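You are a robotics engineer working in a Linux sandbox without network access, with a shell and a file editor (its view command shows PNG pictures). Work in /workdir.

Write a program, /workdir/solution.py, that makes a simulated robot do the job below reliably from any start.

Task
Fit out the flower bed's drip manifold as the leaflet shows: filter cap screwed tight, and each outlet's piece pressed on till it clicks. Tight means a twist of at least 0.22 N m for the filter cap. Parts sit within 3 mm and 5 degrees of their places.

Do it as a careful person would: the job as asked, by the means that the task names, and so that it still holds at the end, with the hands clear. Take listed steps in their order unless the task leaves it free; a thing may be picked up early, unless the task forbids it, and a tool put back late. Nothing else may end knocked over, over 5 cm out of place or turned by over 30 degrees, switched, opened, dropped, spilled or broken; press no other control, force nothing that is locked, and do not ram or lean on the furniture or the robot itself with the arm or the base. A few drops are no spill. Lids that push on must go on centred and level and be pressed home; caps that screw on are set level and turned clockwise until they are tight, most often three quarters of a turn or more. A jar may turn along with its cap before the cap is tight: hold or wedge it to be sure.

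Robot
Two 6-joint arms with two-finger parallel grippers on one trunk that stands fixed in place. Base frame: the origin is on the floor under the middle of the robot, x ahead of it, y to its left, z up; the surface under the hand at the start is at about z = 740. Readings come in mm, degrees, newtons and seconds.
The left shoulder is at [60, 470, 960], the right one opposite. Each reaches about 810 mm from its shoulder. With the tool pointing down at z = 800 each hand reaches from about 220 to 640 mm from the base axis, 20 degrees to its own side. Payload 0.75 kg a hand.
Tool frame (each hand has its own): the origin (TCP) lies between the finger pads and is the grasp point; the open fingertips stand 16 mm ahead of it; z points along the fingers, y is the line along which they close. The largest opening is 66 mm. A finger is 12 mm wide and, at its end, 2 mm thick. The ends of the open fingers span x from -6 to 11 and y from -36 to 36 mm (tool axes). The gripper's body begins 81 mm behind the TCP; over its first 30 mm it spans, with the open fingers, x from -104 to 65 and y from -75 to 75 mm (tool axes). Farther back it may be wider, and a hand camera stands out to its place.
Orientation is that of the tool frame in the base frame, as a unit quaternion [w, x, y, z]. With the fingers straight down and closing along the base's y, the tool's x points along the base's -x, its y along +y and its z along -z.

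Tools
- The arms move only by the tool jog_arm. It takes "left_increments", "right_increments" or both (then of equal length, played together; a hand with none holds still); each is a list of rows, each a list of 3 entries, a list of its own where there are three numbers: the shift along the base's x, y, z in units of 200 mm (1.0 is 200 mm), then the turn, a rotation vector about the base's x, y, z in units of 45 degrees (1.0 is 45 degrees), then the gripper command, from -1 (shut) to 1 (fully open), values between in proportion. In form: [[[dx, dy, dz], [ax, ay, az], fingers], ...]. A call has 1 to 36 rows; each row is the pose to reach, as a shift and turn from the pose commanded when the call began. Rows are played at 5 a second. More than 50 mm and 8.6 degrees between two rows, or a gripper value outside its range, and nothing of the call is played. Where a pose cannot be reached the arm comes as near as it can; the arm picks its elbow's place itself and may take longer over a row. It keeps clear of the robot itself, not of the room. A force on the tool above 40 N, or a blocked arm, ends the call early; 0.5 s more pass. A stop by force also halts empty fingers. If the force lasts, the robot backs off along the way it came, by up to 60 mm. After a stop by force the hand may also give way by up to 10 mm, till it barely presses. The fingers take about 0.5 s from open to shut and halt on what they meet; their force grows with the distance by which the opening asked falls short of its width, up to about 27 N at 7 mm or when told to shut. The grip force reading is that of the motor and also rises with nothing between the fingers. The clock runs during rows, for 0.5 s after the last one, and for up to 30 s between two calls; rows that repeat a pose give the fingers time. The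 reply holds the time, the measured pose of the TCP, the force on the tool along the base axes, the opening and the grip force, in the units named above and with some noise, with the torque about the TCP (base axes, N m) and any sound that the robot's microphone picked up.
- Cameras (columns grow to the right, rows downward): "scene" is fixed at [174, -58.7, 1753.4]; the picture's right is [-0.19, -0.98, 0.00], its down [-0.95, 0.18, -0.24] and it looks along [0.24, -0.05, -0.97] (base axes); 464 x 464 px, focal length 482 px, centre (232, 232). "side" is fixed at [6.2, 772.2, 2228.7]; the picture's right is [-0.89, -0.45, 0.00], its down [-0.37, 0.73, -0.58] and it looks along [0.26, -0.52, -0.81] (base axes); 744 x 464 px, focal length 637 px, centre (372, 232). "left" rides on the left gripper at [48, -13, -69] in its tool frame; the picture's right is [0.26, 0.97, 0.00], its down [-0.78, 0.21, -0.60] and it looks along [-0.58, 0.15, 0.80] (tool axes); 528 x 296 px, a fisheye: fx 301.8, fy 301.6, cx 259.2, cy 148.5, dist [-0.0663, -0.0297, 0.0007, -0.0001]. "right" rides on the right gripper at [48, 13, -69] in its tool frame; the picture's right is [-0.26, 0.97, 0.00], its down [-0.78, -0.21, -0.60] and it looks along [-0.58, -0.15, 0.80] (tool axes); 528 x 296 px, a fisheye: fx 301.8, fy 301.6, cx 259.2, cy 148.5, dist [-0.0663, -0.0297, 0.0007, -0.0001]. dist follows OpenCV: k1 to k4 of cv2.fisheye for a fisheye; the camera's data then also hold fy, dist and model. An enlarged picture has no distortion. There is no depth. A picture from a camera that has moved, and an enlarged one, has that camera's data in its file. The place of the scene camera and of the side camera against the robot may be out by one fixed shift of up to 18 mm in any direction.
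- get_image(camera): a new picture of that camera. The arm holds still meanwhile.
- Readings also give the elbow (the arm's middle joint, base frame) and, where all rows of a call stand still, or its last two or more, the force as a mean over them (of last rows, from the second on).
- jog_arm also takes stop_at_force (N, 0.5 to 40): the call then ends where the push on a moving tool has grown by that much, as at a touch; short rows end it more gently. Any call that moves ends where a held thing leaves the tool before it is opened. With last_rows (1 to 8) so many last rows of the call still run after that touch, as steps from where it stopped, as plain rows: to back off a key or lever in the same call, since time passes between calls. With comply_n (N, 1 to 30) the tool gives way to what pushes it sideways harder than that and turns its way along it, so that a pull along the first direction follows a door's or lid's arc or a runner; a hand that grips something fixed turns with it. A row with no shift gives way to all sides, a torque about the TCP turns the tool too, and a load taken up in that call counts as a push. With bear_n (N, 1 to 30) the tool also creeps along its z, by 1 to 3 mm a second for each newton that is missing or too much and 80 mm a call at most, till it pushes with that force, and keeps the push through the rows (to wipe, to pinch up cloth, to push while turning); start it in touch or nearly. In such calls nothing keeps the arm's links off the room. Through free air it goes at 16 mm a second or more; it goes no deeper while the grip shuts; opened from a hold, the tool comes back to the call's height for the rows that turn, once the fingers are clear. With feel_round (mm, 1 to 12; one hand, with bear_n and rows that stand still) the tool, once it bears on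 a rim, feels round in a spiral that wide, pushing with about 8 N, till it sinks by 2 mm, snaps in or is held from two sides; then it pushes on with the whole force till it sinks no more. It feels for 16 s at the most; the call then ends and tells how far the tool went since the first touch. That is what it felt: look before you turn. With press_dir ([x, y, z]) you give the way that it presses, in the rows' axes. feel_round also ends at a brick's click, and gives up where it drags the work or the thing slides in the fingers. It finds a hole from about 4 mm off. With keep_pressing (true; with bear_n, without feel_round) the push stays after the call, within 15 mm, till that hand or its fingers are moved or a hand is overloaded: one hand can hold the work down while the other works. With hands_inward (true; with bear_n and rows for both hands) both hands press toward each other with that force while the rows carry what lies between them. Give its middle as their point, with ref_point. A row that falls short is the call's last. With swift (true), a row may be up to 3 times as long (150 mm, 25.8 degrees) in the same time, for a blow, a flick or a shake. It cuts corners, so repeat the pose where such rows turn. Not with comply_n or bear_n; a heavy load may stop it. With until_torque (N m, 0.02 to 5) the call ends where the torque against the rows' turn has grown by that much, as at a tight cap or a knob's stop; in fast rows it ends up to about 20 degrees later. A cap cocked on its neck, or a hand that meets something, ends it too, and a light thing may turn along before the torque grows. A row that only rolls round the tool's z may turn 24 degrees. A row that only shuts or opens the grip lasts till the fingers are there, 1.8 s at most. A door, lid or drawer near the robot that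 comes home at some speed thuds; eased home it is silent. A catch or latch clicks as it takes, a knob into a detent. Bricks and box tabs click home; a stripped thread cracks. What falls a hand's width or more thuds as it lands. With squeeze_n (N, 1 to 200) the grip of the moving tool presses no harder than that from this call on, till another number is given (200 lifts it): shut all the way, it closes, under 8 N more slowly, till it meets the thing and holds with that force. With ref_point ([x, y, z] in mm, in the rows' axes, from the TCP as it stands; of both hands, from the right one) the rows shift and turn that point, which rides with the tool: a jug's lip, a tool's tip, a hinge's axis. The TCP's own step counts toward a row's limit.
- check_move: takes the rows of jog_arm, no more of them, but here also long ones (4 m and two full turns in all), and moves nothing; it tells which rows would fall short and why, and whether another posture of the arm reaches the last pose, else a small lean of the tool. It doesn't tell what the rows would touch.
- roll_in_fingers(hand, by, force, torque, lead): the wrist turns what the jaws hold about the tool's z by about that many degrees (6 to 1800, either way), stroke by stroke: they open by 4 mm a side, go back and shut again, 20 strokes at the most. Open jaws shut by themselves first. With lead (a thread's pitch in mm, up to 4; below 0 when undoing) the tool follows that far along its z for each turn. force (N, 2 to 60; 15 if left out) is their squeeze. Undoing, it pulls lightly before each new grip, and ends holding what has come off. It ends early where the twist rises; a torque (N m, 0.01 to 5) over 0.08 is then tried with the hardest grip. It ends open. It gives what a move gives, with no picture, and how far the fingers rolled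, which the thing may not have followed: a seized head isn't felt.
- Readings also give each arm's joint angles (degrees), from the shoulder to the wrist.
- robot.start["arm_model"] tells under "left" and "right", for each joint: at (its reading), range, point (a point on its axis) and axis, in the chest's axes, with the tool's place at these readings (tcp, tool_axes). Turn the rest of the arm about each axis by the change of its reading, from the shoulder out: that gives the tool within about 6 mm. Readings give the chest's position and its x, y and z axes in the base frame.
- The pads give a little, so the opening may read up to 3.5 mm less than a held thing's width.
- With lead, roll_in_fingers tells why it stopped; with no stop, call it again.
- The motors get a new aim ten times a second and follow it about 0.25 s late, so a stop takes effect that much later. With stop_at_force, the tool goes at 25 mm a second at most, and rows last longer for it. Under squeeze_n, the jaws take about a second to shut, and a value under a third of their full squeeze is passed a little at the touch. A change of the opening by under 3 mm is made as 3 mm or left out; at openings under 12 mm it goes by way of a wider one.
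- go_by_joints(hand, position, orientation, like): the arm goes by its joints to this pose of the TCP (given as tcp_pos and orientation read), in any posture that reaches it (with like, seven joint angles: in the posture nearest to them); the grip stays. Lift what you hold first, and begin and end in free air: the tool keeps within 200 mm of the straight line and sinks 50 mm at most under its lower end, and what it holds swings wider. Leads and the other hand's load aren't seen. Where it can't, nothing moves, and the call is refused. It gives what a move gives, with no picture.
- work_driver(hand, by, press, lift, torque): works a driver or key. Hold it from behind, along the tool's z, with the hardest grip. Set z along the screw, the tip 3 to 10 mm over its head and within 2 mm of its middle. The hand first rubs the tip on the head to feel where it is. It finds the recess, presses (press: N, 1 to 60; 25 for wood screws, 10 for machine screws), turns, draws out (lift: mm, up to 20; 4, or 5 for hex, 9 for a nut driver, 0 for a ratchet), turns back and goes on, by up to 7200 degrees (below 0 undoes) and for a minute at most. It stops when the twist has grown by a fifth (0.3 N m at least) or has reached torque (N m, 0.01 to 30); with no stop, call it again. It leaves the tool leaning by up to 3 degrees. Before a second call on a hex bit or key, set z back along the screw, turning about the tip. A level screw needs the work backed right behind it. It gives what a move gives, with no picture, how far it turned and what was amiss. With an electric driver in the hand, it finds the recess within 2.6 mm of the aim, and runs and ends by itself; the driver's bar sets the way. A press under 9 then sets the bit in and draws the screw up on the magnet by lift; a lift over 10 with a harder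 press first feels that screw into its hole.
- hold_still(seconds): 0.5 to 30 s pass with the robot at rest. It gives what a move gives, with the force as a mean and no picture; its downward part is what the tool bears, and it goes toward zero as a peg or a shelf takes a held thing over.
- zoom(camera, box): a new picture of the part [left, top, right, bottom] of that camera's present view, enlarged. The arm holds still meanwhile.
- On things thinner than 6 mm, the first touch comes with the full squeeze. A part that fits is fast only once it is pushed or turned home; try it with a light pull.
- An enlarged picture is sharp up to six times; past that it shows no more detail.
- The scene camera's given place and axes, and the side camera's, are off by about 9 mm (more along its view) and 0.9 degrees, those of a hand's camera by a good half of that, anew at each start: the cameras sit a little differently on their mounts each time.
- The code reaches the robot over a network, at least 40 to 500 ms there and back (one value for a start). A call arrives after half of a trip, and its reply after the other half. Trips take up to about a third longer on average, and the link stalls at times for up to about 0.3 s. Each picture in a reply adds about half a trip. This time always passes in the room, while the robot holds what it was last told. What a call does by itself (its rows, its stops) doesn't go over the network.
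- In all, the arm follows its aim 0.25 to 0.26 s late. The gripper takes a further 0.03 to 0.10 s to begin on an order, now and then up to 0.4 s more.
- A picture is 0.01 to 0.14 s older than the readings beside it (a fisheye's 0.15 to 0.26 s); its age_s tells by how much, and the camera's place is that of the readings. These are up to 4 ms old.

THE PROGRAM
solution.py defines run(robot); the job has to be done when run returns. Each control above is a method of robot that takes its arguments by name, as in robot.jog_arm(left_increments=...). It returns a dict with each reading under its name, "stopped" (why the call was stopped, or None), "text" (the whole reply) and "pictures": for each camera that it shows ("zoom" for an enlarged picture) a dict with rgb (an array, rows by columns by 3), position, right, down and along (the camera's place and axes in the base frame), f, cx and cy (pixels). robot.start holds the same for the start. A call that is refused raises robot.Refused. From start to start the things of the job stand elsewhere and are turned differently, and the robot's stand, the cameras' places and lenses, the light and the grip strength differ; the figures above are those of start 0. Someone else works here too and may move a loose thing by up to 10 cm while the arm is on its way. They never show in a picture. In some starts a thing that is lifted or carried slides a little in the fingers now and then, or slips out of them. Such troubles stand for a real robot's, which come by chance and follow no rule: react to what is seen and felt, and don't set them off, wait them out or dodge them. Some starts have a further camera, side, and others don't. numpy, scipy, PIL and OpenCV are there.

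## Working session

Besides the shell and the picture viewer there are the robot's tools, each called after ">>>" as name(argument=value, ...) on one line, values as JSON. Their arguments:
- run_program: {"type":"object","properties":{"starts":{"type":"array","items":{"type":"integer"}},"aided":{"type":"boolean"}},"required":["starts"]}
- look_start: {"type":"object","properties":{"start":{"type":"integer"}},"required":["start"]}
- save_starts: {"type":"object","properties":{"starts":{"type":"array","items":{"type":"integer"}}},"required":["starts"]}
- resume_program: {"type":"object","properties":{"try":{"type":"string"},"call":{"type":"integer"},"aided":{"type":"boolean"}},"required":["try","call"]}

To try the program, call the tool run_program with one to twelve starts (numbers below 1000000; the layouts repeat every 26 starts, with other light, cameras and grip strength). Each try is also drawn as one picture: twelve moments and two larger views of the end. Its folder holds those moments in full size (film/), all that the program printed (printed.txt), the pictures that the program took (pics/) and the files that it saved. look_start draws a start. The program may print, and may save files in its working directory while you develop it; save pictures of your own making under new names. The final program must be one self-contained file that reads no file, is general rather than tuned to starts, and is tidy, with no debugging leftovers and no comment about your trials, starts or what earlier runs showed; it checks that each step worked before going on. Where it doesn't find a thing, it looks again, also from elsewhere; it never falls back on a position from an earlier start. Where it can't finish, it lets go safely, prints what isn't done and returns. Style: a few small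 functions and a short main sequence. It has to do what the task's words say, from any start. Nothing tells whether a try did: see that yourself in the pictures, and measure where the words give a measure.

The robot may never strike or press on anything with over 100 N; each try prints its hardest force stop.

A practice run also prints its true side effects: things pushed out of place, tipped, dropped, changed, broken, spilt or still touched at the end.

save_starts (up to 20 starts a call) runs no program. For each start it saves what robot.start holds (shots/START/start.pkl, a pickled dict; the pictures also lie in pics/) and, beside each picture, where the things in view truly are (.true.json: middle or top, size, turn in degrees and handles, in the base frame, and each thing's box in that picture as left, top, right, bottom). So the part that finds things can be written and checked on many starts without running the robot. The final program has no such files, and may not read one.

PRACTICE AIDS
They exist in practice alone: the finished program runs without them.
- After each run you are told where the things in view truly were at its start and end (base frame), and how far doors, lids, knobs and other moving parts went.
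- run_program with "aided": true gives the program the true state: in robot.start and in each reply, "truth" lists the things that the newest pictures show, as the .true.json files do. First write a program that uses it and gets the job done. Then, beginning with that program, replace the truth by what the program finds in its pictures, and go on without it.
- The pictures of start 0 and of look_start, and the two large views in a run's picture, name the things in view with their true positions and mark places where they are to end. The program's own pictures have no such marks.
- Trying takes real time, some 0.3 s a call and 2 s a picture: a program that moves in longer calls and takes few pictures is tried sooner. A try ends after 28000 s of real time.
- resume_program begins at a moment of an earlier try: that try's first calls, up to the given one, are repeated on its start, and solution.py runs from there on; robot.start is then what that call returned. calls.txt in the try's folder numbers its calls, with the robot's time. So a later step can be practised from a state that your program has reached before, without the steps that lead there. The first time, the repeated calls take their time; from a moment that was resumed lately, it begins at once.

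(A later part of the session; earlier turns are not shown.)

```bash
cd /workdir && wc -l src/*.py && cat src/90_job.py
```

```text
   72 src/10_geom.py
   89 src/20_shapes.py
   63 src/30_things.py
  161 src/40_view.py
   45 src/50_kin.py
   55 src/55_clear.py
  237 src/60_arm.py
  365 src/70_bench.py
  137 src/80_plan.py
  212 src/85_handle.py
  204 src/90_job.py
 1640 total


# ---------------------------------------------------------------- making a part fast
LEAD = 3 / 360      # mm that the cap sinks for each degree
TIGHT = 0.3         # N m beyond what the free cap reads: a margin over the 0.22 that is asked for


def see_on_seat(bench, arm, seat):
    """Where the part that was set on truly is, and where its seat is. One that is missed twice counts as loose."""
    kind, place = seat.kind, bench.see_seat(arm, seat)
    view = arm.look(apply(place, Z * (kind.length + kind.stages[-1]) / 2), kind.radius + 32)
    shape = kind.shape.among(bench.shape(but=seat).at(inv(seat.pose)))
    seen = best_fit(fit(view, shape, raised(place, height), (0.8, 0.8, 2, 1.5, 1.5, 0))
                    for height in np.arange(0, kind.stages[-1] + 4, 5))
    if kind is RING and (seen.share < 0.5 or seen.pose[2, 3] > place[2, 3] + 2.5):
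        cocked = all_round(raised(place, 13) @ spin(20 * X), 45)
        seen = best_fit([seen] + [fit(view, shape, pose, (1.2, 1.2, 2, 7, 7, 0)) for pose in cocked])
    DBG_IMG("on seat", seen)
    DBG("on seat", kind.name, seen.share, seen.count, DIFF(place, seen.pose, place))
    seat.missed = seat.missed + 1 if seen.share < 0.5 else 0
    if seat.missed > 1:
        bench.fitted.remove(seat)
    if seat.missed:
        raise Setback("the %s is not seen on its seat" % kind.name)
    return seen.pose, place


def poise(bench, seat, point):
    """Brings the fingertips over a point of the seat's frame. Returns the arm and, in that frame, its pose there."""
    kind, place, plans = seat.kind, bench.manifold @ seat.pose, []
    for arm, slant in product(bench.arms, UPRIGHT):
        poses = all_round(place @ frame(turn((180 - slant) * Y), point), 5) @ shift((-9 if slant else -4.5, 0, -16))
        scores = merit(arm, poses, kind.span, bench.obstacles(but=seat), (-30, 40))
        plans.append(Plan(scores.max() * (1 - slant / 120) * (0.5 if arm.parked else 1), arm, poses[scores.argmax()]))
    plan = best(plans)
    if plan.merit <= 0:
        raise Setback("no arm can press on the " + kind.name)
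    DBG("poise", plan.arm.side, plan.merit, norm(swing(plan.pose[:3, 2], -Z)))
    plan.arm.opening = 48
    bench.send(plan.arm, raised(plan.pose, 25))
    return plan.arm, inv(place) @ plan.pose


def press_home(bench, seat):
    """Presses on the piece with the fingertips, ever harder, until it clicks."""
    if bench.clicked:
        return
    kind, (arm, tool) = seat.kind, poise(bench, seat, seat.kind.face * Z)
    seen, place = see_on_seat(bench, arm, seat)
    goal = shift(apply(seen - place, kind.face * Z)) @ place @ tool
    arm.opening = kind.span
    arm.settle(raised(goal, kind.length - kind.face + 3), 0.8)
    arm.touch(raised(goal, -1), 2)
    joints = arm.joints
    for forces in ((1, 8), (8, 13), (13, 19), (19, 25), (25, 31)):
        if bench.clicked or arm.press(joints, *forces) or arm.pose()[2, 3] < goal[2, 3] - 7:
            break
        DBG("press", forces[1], (arm.pose() - goal)[:3, 3], arm.reply.get(arm.side + "_mean force"))
    arm.touch(raised(goal, 25), 5)
    if not bench.clicked:
        raise Setback("the %s has not clicked" % kind.name)


def bed_down(bench, seat):
    """Sees that the screen or the ring has gone right down; if not, nudges its high side down and outward."""
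    kind, point = seat.kind, (108 - seat.kind.seat) * Z
    for _ in range(5):
        arm, tool = poise(bench, seat, point)
        seen, place = see_on_seat(bench, arm, seat)
        if seen[2, 3] - place[2, 3] < 2.5 and norm(swing(seen[:3, 2], Z)) < 5:
            return
        outward = unit(seen[2, :3] * (1, 1, 0)) * (kind is RING)
        aimed, point = point, apply(inv(place) @ seen, 21 * outward + kind.face * Z)
        if norm((point - aimed)[:2]) < 6:
            goal = place @ shift(point - aimed) @ tool
            arm.grip(0)
            arm.settle(raised(goal, 3))
            arm.touch(shift(seen[:3, :3] @ outward * 4 - 10 * Z) @ goal, 2)
            arm.touch(raised(goal, 25), 5)
    raise Setback("the %s does not go down" % kind.name)


def screwing_stroke(bench, seat):
    """The arm that can turn the cap best, its pose on the cap, and how far clockwise it can go from there."""
    place, strokes = bench.manifold @ seat.pose, []
    for arm, slant in product(bench.arms, UPRIGHT):
        poses = all_round(frame(turn((180 - slant) * Y), 30 * Z), 6)[::-1] @ shift(-PAD * (slant > 0, 1, 1))
        scores = merit(arm, place @ poses, 58, bench.obstacles(but=seat))
        for count in (5, 9, 15, 23, 31, 39):
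            worst = ndimage.minimum_filter1d(scores, count, mode="wrap")
            liking = count ** 0.5 * (1 - slant / 100) * (0.7 if arm.parked else 1)
            strokes.append((worst.max() * liking, arm, poses[worst.argmax() - count // 2], 6 * (count - 1)))
    score, *stroke = max(strokes, key=lambda s: s[0])
    if score <= 0:
        raise Setback("no arm can turn the filter cap")
    return stroke


def is_tight(twists):
    """Whether the twist has lately been well over that of the free cap, twice."""
    free = np.median([0.15] + [twist for twist in twists if twist < 0.4])
    return sum(twist > max(free, 0) + TIGHT for twist in twists[-4:]) > 1


def turn_cap(arm, poses, free, twists):
    """One stroke: turns the gripped cap, lets go and turns back. Past the first `free` poses it goes
    one at a time and notes the twist, until the cap is tight. Returns the pose at which it ended."""
    at = 0
    while at < len(poses) - 1 and not is_tight(twists):
        if not feels(arm, CAP):
            raise Setback("the fingers have no good hold on the filter cap")
        if at == 1 and free > 1:
            arm.twist(poses[1:free + 1], until_torque=0.5)
            at, free = max(norm(poses[:, :3, 1] - arm.pose()[:3, 1], axis=1).argmin(), 1), 0
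        else:
            arm.twist(poses[at:at + 2])
            at += 1
        twists.append(arm.reply[arm.side + "_moment"][2])
    DBG("turn", at, len(poses), (arm.pose() - poses[at])[:3, 3].round(1), arm.width, len(twists), " ".join("%d" % (100 * t) for t in twists[-min(at, 60):]))
    arm.grip(58)
    arm.follow(arm.angles(poses[:at + 1:2][::-1]))
    return at


def screw_tight(bench, seat):
    """Turns the cap clockwise, stroke by stroke, until it is felt to be tight and seen to be down on the ring."""
    arm, tool, sweep = screwing_stroke(bench, seat)
    angles = np.arange(0, sweep + 1, 4)
    stroke = np.array([frame(turn(-angle * Z), -angle * LEAD * Z) @ tool for angle in angles])
    arm.opening = 58
    bench.send(arm, raised(bench.manifold @ seat.pose @ tool, 42))
    seen, place = see_on_seat(bench, arm, seat)
    height, twists = seen[2, 3] - place[2, 3], []
    DBG("stroke", arm.side, sweep, norm(swing(tool[:3, 2], -Z)), height)
    while height > -6 and not is_tight(twists):
        poses, free = raised(place, max(height, 0)) @ stroke, np.count_nonzero(height - angles[1:] * LEAD > 1.5)
        arm.settle(poses[0], 1)
        arm.grip(0)
        if arm.width < 30:
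            bench.fitted.remove(seat)
            raise Setback("the filter cap is not on its seat")
        height -= LEAD * angles[turn_cap(arm, poses, free, twists)]
    arm.touch(raised(place @ tool, 42), 6)
    seen, place = see_on_seat(bench, arm, seat)
    if not is_tight(twists) or seen[2, 3] - place[2, 3] > 4:
        raise Setback("the filter cap is not tight yet")
    print("The filter cap stopped at a twist of %.2f N m." % max(twists[-4:]))


# ---------------------------------------------------------------- the job
def free_hands(bench):
    """Backs the hands off, lays down what they may still hold, and parks them."""
    for arm in bench.arms:
        if not arm.parked and not holds_load(arm):
            arm.load = None
            arm.grip(arm.width + 9)
        with suppress(Setback):
            if arm.pose()[2, 3] < TABLE + 150:
                arm.touch(raised(arm.pose(), 40), 6)
        if arm.load:
            with suppress(Setback):
                bench.find_furniture()
            put_aside(bench, arm)
    bench.park()


def persist(bench, action, *arguments):
    """Does a step; after a setback it frees the hands, looks again and tries anew. Returns whether it worked."""
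    for attempt in range(9):
        try:
            if attempt:
                free_hands(bench)
                bench.calibrated &= attempt != 5
                bench.take_stock()
            action(bench, *arguments)
            return True
        except (Setback, bench.robot.Refused, ValueError, IndexError) as setback:
            print("Setback:", setback)
            DBG("SETBACK", setback)
    return False


def fit_part(bench, seat):
    if seat not in bench.fitted:
        arm, seat.missed = fetch(bench, seat), 1
        bench.listen()
        try:
            set_on(bench, arm, seat)
        finally:    # after a setback too, for the part may have slipped onto its seat
            bench.fitted.append(seat)
    {SCREEN: bed_down, RING: bed_down, CAP: screw_tight}.get(seat.kind, press_home)(bench, seat)
    seat.fast = True


def run(robot):
    steps = [(SCREEN, FILTER_X), (RING, FILTER_X), (CAP, FILTER_X), *zip(OUTLET_PIECES, OUTLET_X)]
    bench, seats = Bench(robot), [Part(kind, shift((x, 0, kind.seat))) for kind, x in steps]
    if persist(bench, Bench.take_stock):
        persist(bench, move_hemmed_in, seats)
        if all(persist(bench, fit_part, seat) for seat in seats) and persist(bench, Bench.park):
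            print("Done: the filter cap is tight and all six pieces have clicked home.")
            return
    persist(bench, free_hands)
    print("Not done:", ", ".join(seat.kind.name for seat in seats if not seat.fast) or "parking the hands")
```

```bash
cd /workdir && cat src/85_handle.py src/80_plan.py
```

```text
# ---------------------------------------------------------------- handling a part
def fit_twice(view, shape, guess, narrow, wide, pivot):
    """Fits near the guess and, where that is not borne out well, farther off too."""
    result = fit(view, shape, guess, narrow, pivot)
    if result.share < 0.65:
        other = fit(view, shape, fit(view, shape, guess, wide, pivot).pose, narrow, pivot)
        result = other if other.share > result.share + 0.08 else result
    return result


def holds_load(arm):
    return arm.load is not None and arm.width > 10


def feels(arm, kind):
    """Whether the shut fingers, with the give of their pads, stand at this kind's width."""
    return abs(arm.width + 1.7 - kind.width) < 4


def see_hold(bench, arm):
    """Finds how the part sits in the fingers, where it may have slid. One that is hidden, or does
    not stand out from what lies behind it, counts as unmoved so long as the fingers feel it."""
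    if not holds_load(arm):
        raise Setback("the part is not in the fingers")
    kind, hold = arm.load.kind, arm.load.pose
    view = arm.look(arm.held.middle, max(kind.length / 2, kind.radius) + 20)
    squash = np.diag([1, (arm.width + 0.4) / kind.width if arm.width < kind.shut + 3 else 1, 1, 1])
    shape = kind.shape.at(inv(hold) @ squash @ hold).among(bench.shape().at(inv(arm.held.pose) @ bench.manifold))
    seen = fit_twice(view, shape, arm.held.pose, (1.2, 0.5, 1.2, 2, 4, 2), (4, 0.5, 4, 3, 14, 3),
                     arm.pose() @ shift(PAD))
    DBG_IMG("hold", seen)
    DBG("hold", kind.name, seen.share, seen.count, DIFF(arm.held.pose, seen.pose, arm.pose() @ shift(PAD)), "width", arm.width, arm.reply[arm.side + "_gripper_force"])
    gap = min(solid.distance(apply(arm.pose(), PAD + 3 * Z)) for solid in Part(kind, seen.pose).obstacles())
    DBG("gap", gap)
    if seen.share > 0.35 and seen.count > 25 and gap < 3:
        arm.load.pose = inv(arm.pose()) @ seen.pose
    elif not feels(arm, kind):
        raise Setback("the %s is not seen in the fingers" % kind.name)


def pick(bench, part, plan):
    """Looks at the part from close by, grips it and lifts it."""
    arm, kind = plan.arm, part.kind
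    arm.opening = min(plan.opening, OPEN)
    bench.send(arm, raised(plan.pose, LOOK_HEIGHT))
    seen = fit_twice(arm.look(part.middle, 50), kind.shape, part.pose, (3, 3, 1, 0, 0, 5 * (not part.stands)),
                     (6, 6, 2, 0, 0, 12 * (not part.stands)), shift(part.middle))
    DBG_IMG("pick", seen)
    DBG("pick", kind.name, seen.share, DIFF(part.pose, seen.pose, shift(part.middle)))
    if seen.share < 0.45:
        raise Setback("the %s is not where it was" % kind.name)
    goal, part.pose = off_floor(seen.pose @ inv(part.pose) @ plan.pose, bench.floor(part.middle) - 2), seen.pose
    if kind is SCREEN and part.pose[:3, 2] @ goal[:3, 2] > 0:
        part.pose = part.reversed
    arm.settle(raised(goal, 22), 1.5)
    arm.touch(goal, 5)
    if norm(apply(arm.pose() - goal, PAD)) < 9:
        arm.settle(goal, 1.0)
    if norm(apply(arm.pose() - goal, PAD)) > 5:
        raise Setback("the fingers do not get round the " + kind.name)
    if kind is RING:    # it is so flat that the fingertips have to rest on the table
        arm.touch(raised(goal, -3.5), 2)
    arm.grip(kind.shut)
    DBG("gripped", arm.width, arm.reply[arm.side + "_gripper_force"], (arm.pose() - goal)[:3, 3], norm(swing(goal[:3, 2], -Z)))
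    arm.load = Part(kind, inv(arm.pose()) @ part.pose)
    arm.load.pose = shift(-Y * arm.load.middle[1]) @ arm.load.pose
    bench.loose.remove(part)
    arm.glide(raised(goal, 20), 6)
    see_hold(bench, arm)


def let_go(arm):
    """Opens the fingers just clear of the part and lifts them straight up."""
    kind = arm.load.kind
    arm.grip(max(arm.width + 8, 2 * kind.radius + 5))
    arm.load = None
    arm.touch(raised(arm.pose(), kind.length - kind.waist + 25), 5)


def lay_down(bench, arm, goal):
    bench.send(arm, raised(goal, 25))
    see_hold(bench, arm)
    goal = raised(goal, TABLE - apply(goal, arm.load.hull)[:, 2].min() - 0.5)
    arm.touch(off_floor(goal, TABLE))
    bench.loose.append(arm.held)
    let_go(arm)


def put_aside(bench, arm):
    """Lays whatever the arm holds on the nearest good spot of the table."""
    kind, obstacles, plans = arm.load.kind, bench.obstacles(), []
    for tilt in (0, 90)[:1 + (kind is not RING)]:
        poses = free_poses(kind, tilt, obstacles) @ inv(arm.load.facing(frame(), always=True))
        liking = 1 if (tilt == 0) == (0 in kind.slants) else 0.3
        nearness = 1 - norm(poses[:, :3, 3] - arm.held.middle, axis=1) / 900
        scores = liking * np.maximum(nearness, 0) * merit(arm, poses, arm.width + 8, obstacles)
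        plans.append(Plan(scores.max(), arm, poses[scores.argmax()]))
    if best(plans).merit <= 0:
        raise Setback("there is no place to lay the %s down" % kind.name)
    bench.send(arm, raised(best(plans).pose, 25))
    arm.touch(off_floor(best(plans).pose, TABLE))
    let_go(arm)


def line_up(bench, arm, seat):
    """Brings the held part just over its seat. Returns the tool pose that would have it seated."""
    kind = seat.kind
    for _ in range(3):
        plan = seat_choice(arm, arm.load, bench.manifold @ seat.pose, bench.obstacles())
        if plan.merit < -0.2:
            break
        bench.send(arm, raised(plan.pose, kind.entry + 18))
        arm.glide(raised(plan.pose, kind.entry + 8), 4)
        spot = bench.see_seat(arm, seat)[:3, 3]
        see_hold(bench, arm)
        upright = turn(swing(arm.held.pose[:3, 2], Z)) @ arm.held.pose[:3, :3]
        goal = frame(upright, spot) @ inv(arm.load.pose)
        if norm(apply(goal - plan.pose, [PAD, -80 * Z]), axis=1).max() < 6:
            return goal
    raise Setback("the %s cannot be brought over its seat as it is held" % kind.name)


def sink(bench, arm, goal):
    """Lowers the held part to a pose; where it catches on a rim, it is eased to each side in turn."""
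    aside = np.zeros(3)
    for angle in (0, 0, 70, -70, 140, -140, 0, 0):
        with suppress(Setback):
            arm.touch(shift(aside) @ goal)
        off = apply(arm.pose() - goal, arm.load.pose[:3, 3])
        DBG("lower", arm.load.kind.name, off, "w", arm.width)
        if off[2] < 2 or bench.clicked:
            return True
        aside = 1.4 * (about(Z, angle) @ unit(off * (-1, -1, 0)) - Z)
    return off[2] < 3.5


def ease_over_rim(bench, arm, goal):
    """A ring that catches on the neck's rim tips up on that side; it is eased that way until it is past."""
    rim = (goal @ arm.load.pose)[2, 3] + 21
    for _ in range(4):
        see_hold(bench, arm)
        lean = arm.held.pose[:3, 2] * (1, 1, 0)
        DBG("rim", arm.held.pose[2, 3] - rim, 57 * norm(lean))
        if arm.held.pose[2, 3] + 18 * norm(lean) < rim:
            return True
        goal = shift(-1.5 * unit(lean) * (norm(lean) > 0.06) - Z) @ goal
        arm.touch(raised(goal, RING.stages[-1]))
    return False


def lower(bench, arm, goal):
    """Lowers the held part by stages. Returns whether it went down and stands true on its seat."""
    kind, spot = arm.load.kind, (goal @ arm.load.pose)[:3, 3]
    for start, end in zip((kind.entry + 3, *kind.stages), kind.stages):
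        arm.settle(raised(goal, start), 0.6, arm.load.pose[:3, 3])
        if not sink(bench, arm, raised(goal, end)):
            return False
    if kind is RING:
        return ease_over_rim(bench, arm, goal)
    if bench.clicked:
        return True
    see_hold(bench, arm)
    off = arm.held.pose[:3, 3] - spot
    DBG("lowered", off, norm(swing(arm.held.pose[:3, 2], Z)))
    return norm(off[:2]) < 3.5 and off[2] < kind.stages[-1] + 4 and norm(swing(arm.held.pose[:3, 2], Z)) < 10


def set_on(bench, arm, seat):
    """Sets the held part on its seat; after misses it tries farther and nearer, where the camera is least sure."""
    for farther in (0, 0, 0, 2, -2):
        goal = line_up(bench, arm, seat)
        sight = unit((goal @ (arm.load.pose - arm.mount.pose))[:3, 3] * (1, 1, 0))
        if lower(bench, arm, shift(farther * sight) @ goal):
            seat.missed = 0
            return let_go(arm)
        arm.touch(raised(goal, seat.kind.entry + 18))
    raise Setback("the %s does not go onto its seat" % seat.kind.name)


def fetch(bench, seat):
    """Picks up a part for the seat, laying it down on the way if it has to be gripped anew. Returns the arm."""
    part = bench.find(seat.kind)
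    for _ in range(4):
        plan = choose_plan(bench, part, seat)
        DBG("PLAN", seat.kind.name, plan.arm.side, plan.merit, plan.stopover is not None)
        pick(bench, part, plan)
        if plan.stopover is None:
            return plan.arm
        lay_down(bench, plan.arm, plan.stopover)
        part = bench.loose[-1]
    raise Setback("no grip on the %s serves to fit it" % seat.kind.name)


def move_hemmed_in(bench, seats):
    """Moves out, while that is still easy, the parts that the fitted ones will be in the way of."""
    for part in list(bench.loose):
        turns = [i for i, seat in enumerate(seats) if seat.kind is part.kind]
        if not turns or norm(apply(inv(bench.manifold), part.middle) * (0.6, 1, 0)) > 210:
            continue
        now = bench.obstacles(but=part)
        then = sum((seat.obstacles(bench.manifold) for seat in seats[:turns[-1]]), now)
        later = best(any_grasps(bench.arms, part, then)).merit
        grasps = any_grasps(bench.arms, part, now) if later < 0.15 else []
        if best(grasps).merit > 1.4 * later:
            holds = fitting_holds(bench.arms, part.kind, bench.manifold @ seats[turns[-1]].pose, then)
            plan = stopover_plan(part, grasps, holds, then)
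            DBG("EARLY", part.kind.name, later, plan.merit)
            if plan.merit > 0:
                pick(bench, part, plan)
                lay_down(bench, plan.arm, plan.stopover)


# ---------------------------------------------------------------- choosing grasps
LOOK_HEIGHT = 40
PINCHES = ((1, PAD, 0), (0.7, np.array([4.5, 0, 13]), 2))    # liking, point of the pads, height over the waist


@dataclass
class Plan:
    """Which arm goes to what tool pose at what opening, and where it lays a part down that it cannot fit."""
    merit: float
    arm: Arm = None
    pose: np.ndarray = None
    opening: float = OPEN
    stopover: np.ndarray = None


def best(plans):
    return max([Plan(0), *plans], key=lambda plan: plan.merit)


def all_round(pose, step):
    return np.array([spin(angle * Z, pose[:3, 3]) @ pose for angle in range(0, 360, step)])


def merit(arm, poses, opening, obstacles, heights=(0, LOOK_HEIGHT)):
    """How well each tool pose suits, 1 at best; below 0 if it is blocked or out of reach at one of the heights."""
    ease = np.tanh(np.min([arm.leeway(arm.angles(raised(poses, height))) for height in heights], 0) / 16)
    clear = np.full(len(poses), -1.0)
    if (ease > 0).any():
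        clear[ease > 0] = np.tanh(hand_room(poses[ease > 0], min(opening, OPEN), obstacles) / 7)
    return np.where(clear > 0, ease * clear, clear)


def off_floor(poses, floor):
    """Tool poses, raised if need be so that the fingertips go no lower than what a part rests on."""
    poses = poses.copy()
    lowest = (poses[..., 2, :3] @ box((-1, 10), [0], [16]).T).min(-1)
    poses[..., 2, 3] = np.maximum(poses[..., 2, 3], floor - lowest)
    return poses


def seat_choice(arm, load, seat, obstacles):
    """The best way to have a held part on its seat."""
    kind = load.kind
    poses = all_round(raised(seat, kind.stages[-1]), 3) @ inv(load.pose)
    scores = merit(arm, poses, 2 * kind.radius + 1, obstacles, (0, kind.entry - kind.stages[-1] + 12))
    return Plan(scores.max(), arm, raised(poses[scores.argmax()], -kind.stages[-1]))


def fitting_holds(arms, kind, seat, obstacles):
    """Each arm and hold (the part's pose in the tool's frame) with which the part can be fitted, and how well."""
    holds = []
    for arm, slant, (liking, pad, up) in product(arms, kind.slants, PINCHES):
        hold = frame(turn((slant - 180) * Y), pad) @ shift(-(kind.waist + up) * Z)
        liking *= 1 - abs(slant - kind.slants[0]) / 110
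        holds.append((liking * seat_choice(arm, Part(kind, hold), seat, obstacles).merit, arm, hold))
    top = max(hold[0] for hold in holds)
    if top <= 0:
        raise Setback("no arm reaches the seat of the " + kind.name)
    return [hold for hold in holds if hold[0] > top / 4]


def direct_plan(part, holds, obstacles):
    """The best way to take the part as it lies and fit it."""
    poses = [part.pose] + [part.reversed] * (part.kind is SCREEN)
    poses, plans = all_round(part.pose, 6) if part.stands else np.array(poses), []
    for (score, arm, hold), spare in product(sorted(holds, key=lambda hold: -hold[0]), (24, 12)):
        if score > best(plans).merit:
            picks = off_floor(poses @ inv(hold), part.floor)
            scores = score * (0.8 + spare / 120) * merit(arm, picks, part.kind.width + spare, obstacles)
            plans.append(Plan(scores.max(), arm, picks[scores.argmax()], part.kind.width + spare))
    return best(plans)


def any_grasps(arms, part, obstacles):
    """The best ways to lift the part at all, from each side and at each tilt."""
    kind, grasps = part.kind, []
    for side, tilts in product(range(0, 360, 30), ((0, 12, -12), (22, 30, 36, 42, 47, 52), (-22, -30, -36, -42))):
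        likings, picks, opening = [], [], 0
        for yaw, tilt, (liking, pad, up) in product(range(side - 15, side + 15, 5), tilts, PINCHES):
            point = apply(part.pose, (kind.waist + up) * Z) if part.pose[2, 2] > 0.7 else part.middle
            rotation = turn((heading(part.pose[:3, 2]) + yaw) * Z) @ turn((180 - tilt) * Y)
            skew, across = (0, 1) if part.stands else abs(turn(yaw * Z)[1, :2])
            width = kind.length * skew + 2 * kind.radius * across
            if width < OPEN - 11:
                likings.append(liking * (1 - 0.4 * skew - 0.9 * skew * across) * (1 - abs(tilt) / 150))
                picks.append(frame(rotation, point - rotation @ pad))
                opening = max(opening, width + 14)
        for arm in arms if picks else []:
            picks = off_floor(np.array(picks), part.floor)
            scores = likings * merit(arm, picks, opening, obstacles)
            grasps.append(Plan(scores.max(), arm, picks[scores.argmax()], opening))
    return sorted(grasps, key=lambda grasp: -grasp.merit)


def free_poses(kind, tilt, obstacles):
    """Poses of a part at free places on the table, twelve turns at each."""
    spots = box(range(270, 640, 45), range(-495, 496, 45), [TABLE + 10])
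    spots = spots[np.min([obstacle.distance(spots) for obstacle in obstacles], 0) > 55]
    return np.array([resting(kind, spot, tilt, yaw) for spot in spots for yaw in range(0, 360, 30)])


def stopover_plan(part, grasps, holds, obstacles):
    """The best way to lay the part where an arm can then take it and fit it."""
    kind, tilt = part.kind, 0 if part.pose[2, 2] > 0.7 else 90
    poses = free_poses(kind, tilt, obstacles)
    onward = np.zeros(len(poses))
    for score, arm, hold in sorted(holds, key=lambda hold: -hold[0]):
        todo = (onward < 0.8 * score) & ((poses @ inv(hold))[:, 2, 2] < -0.6)
        if todo.any():
            scores = score * merit(arm, poses[todo] @ inv(hold), kind.width + 24, obstacles)
            onward[todo] = np.maximum(onward[todo], scores)
    onward = onward.reshape(-1, 12)
    onward = ndimage.uniform_filter1d(onward, 3, mode="wrap") if tilt else np.repeat(onward.max(1), 12)
    onward = onward.ravel() * (1 - norm(poses[:, :3, 3] - part.middle, axis=1) / 2000)
    good, plans = np.flatnonzero(onward > onward.max() / 3), []
    for grasp in grasps:
        good = good[grasp.merit * onward[good] > 1.1 * best(plans).merit]
        if not len(good):
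            break
        stops = poses[good] @ inv(part.facing(grasp.pose)) @ grasp.pose
        scores = grasp.merit * onward[good] * merit(grasp.arm, stops, grasp.opening, obstacles)
        plans.append(Plan(scores.max(), grasp.arm, grasp.pose, grasp.opening, stops[scores.argmax()]))
    return best(plans)


def choose_plan(bench, part, seat):
    obstacles = bench.obstacles(but=part)
    holds = fitting_holds(bench.arms, part.kind, bench.manifold @ seat.pose, obstacles)
    plan = direct_plan(part, holds, obstacles)
    if plan.merit < 0.45 * max(hold[0] for hold in holds):
        other = stopover_plan(part, any_grasps(bench.arms, part, obstacles), holds, obstacles)
        plan = other if 0.55 * other.merit > plan.merit else plan
    if plan.merit <= 0:
        raise Setback("no arm can take the " + part.kind.name)
    return plan
```

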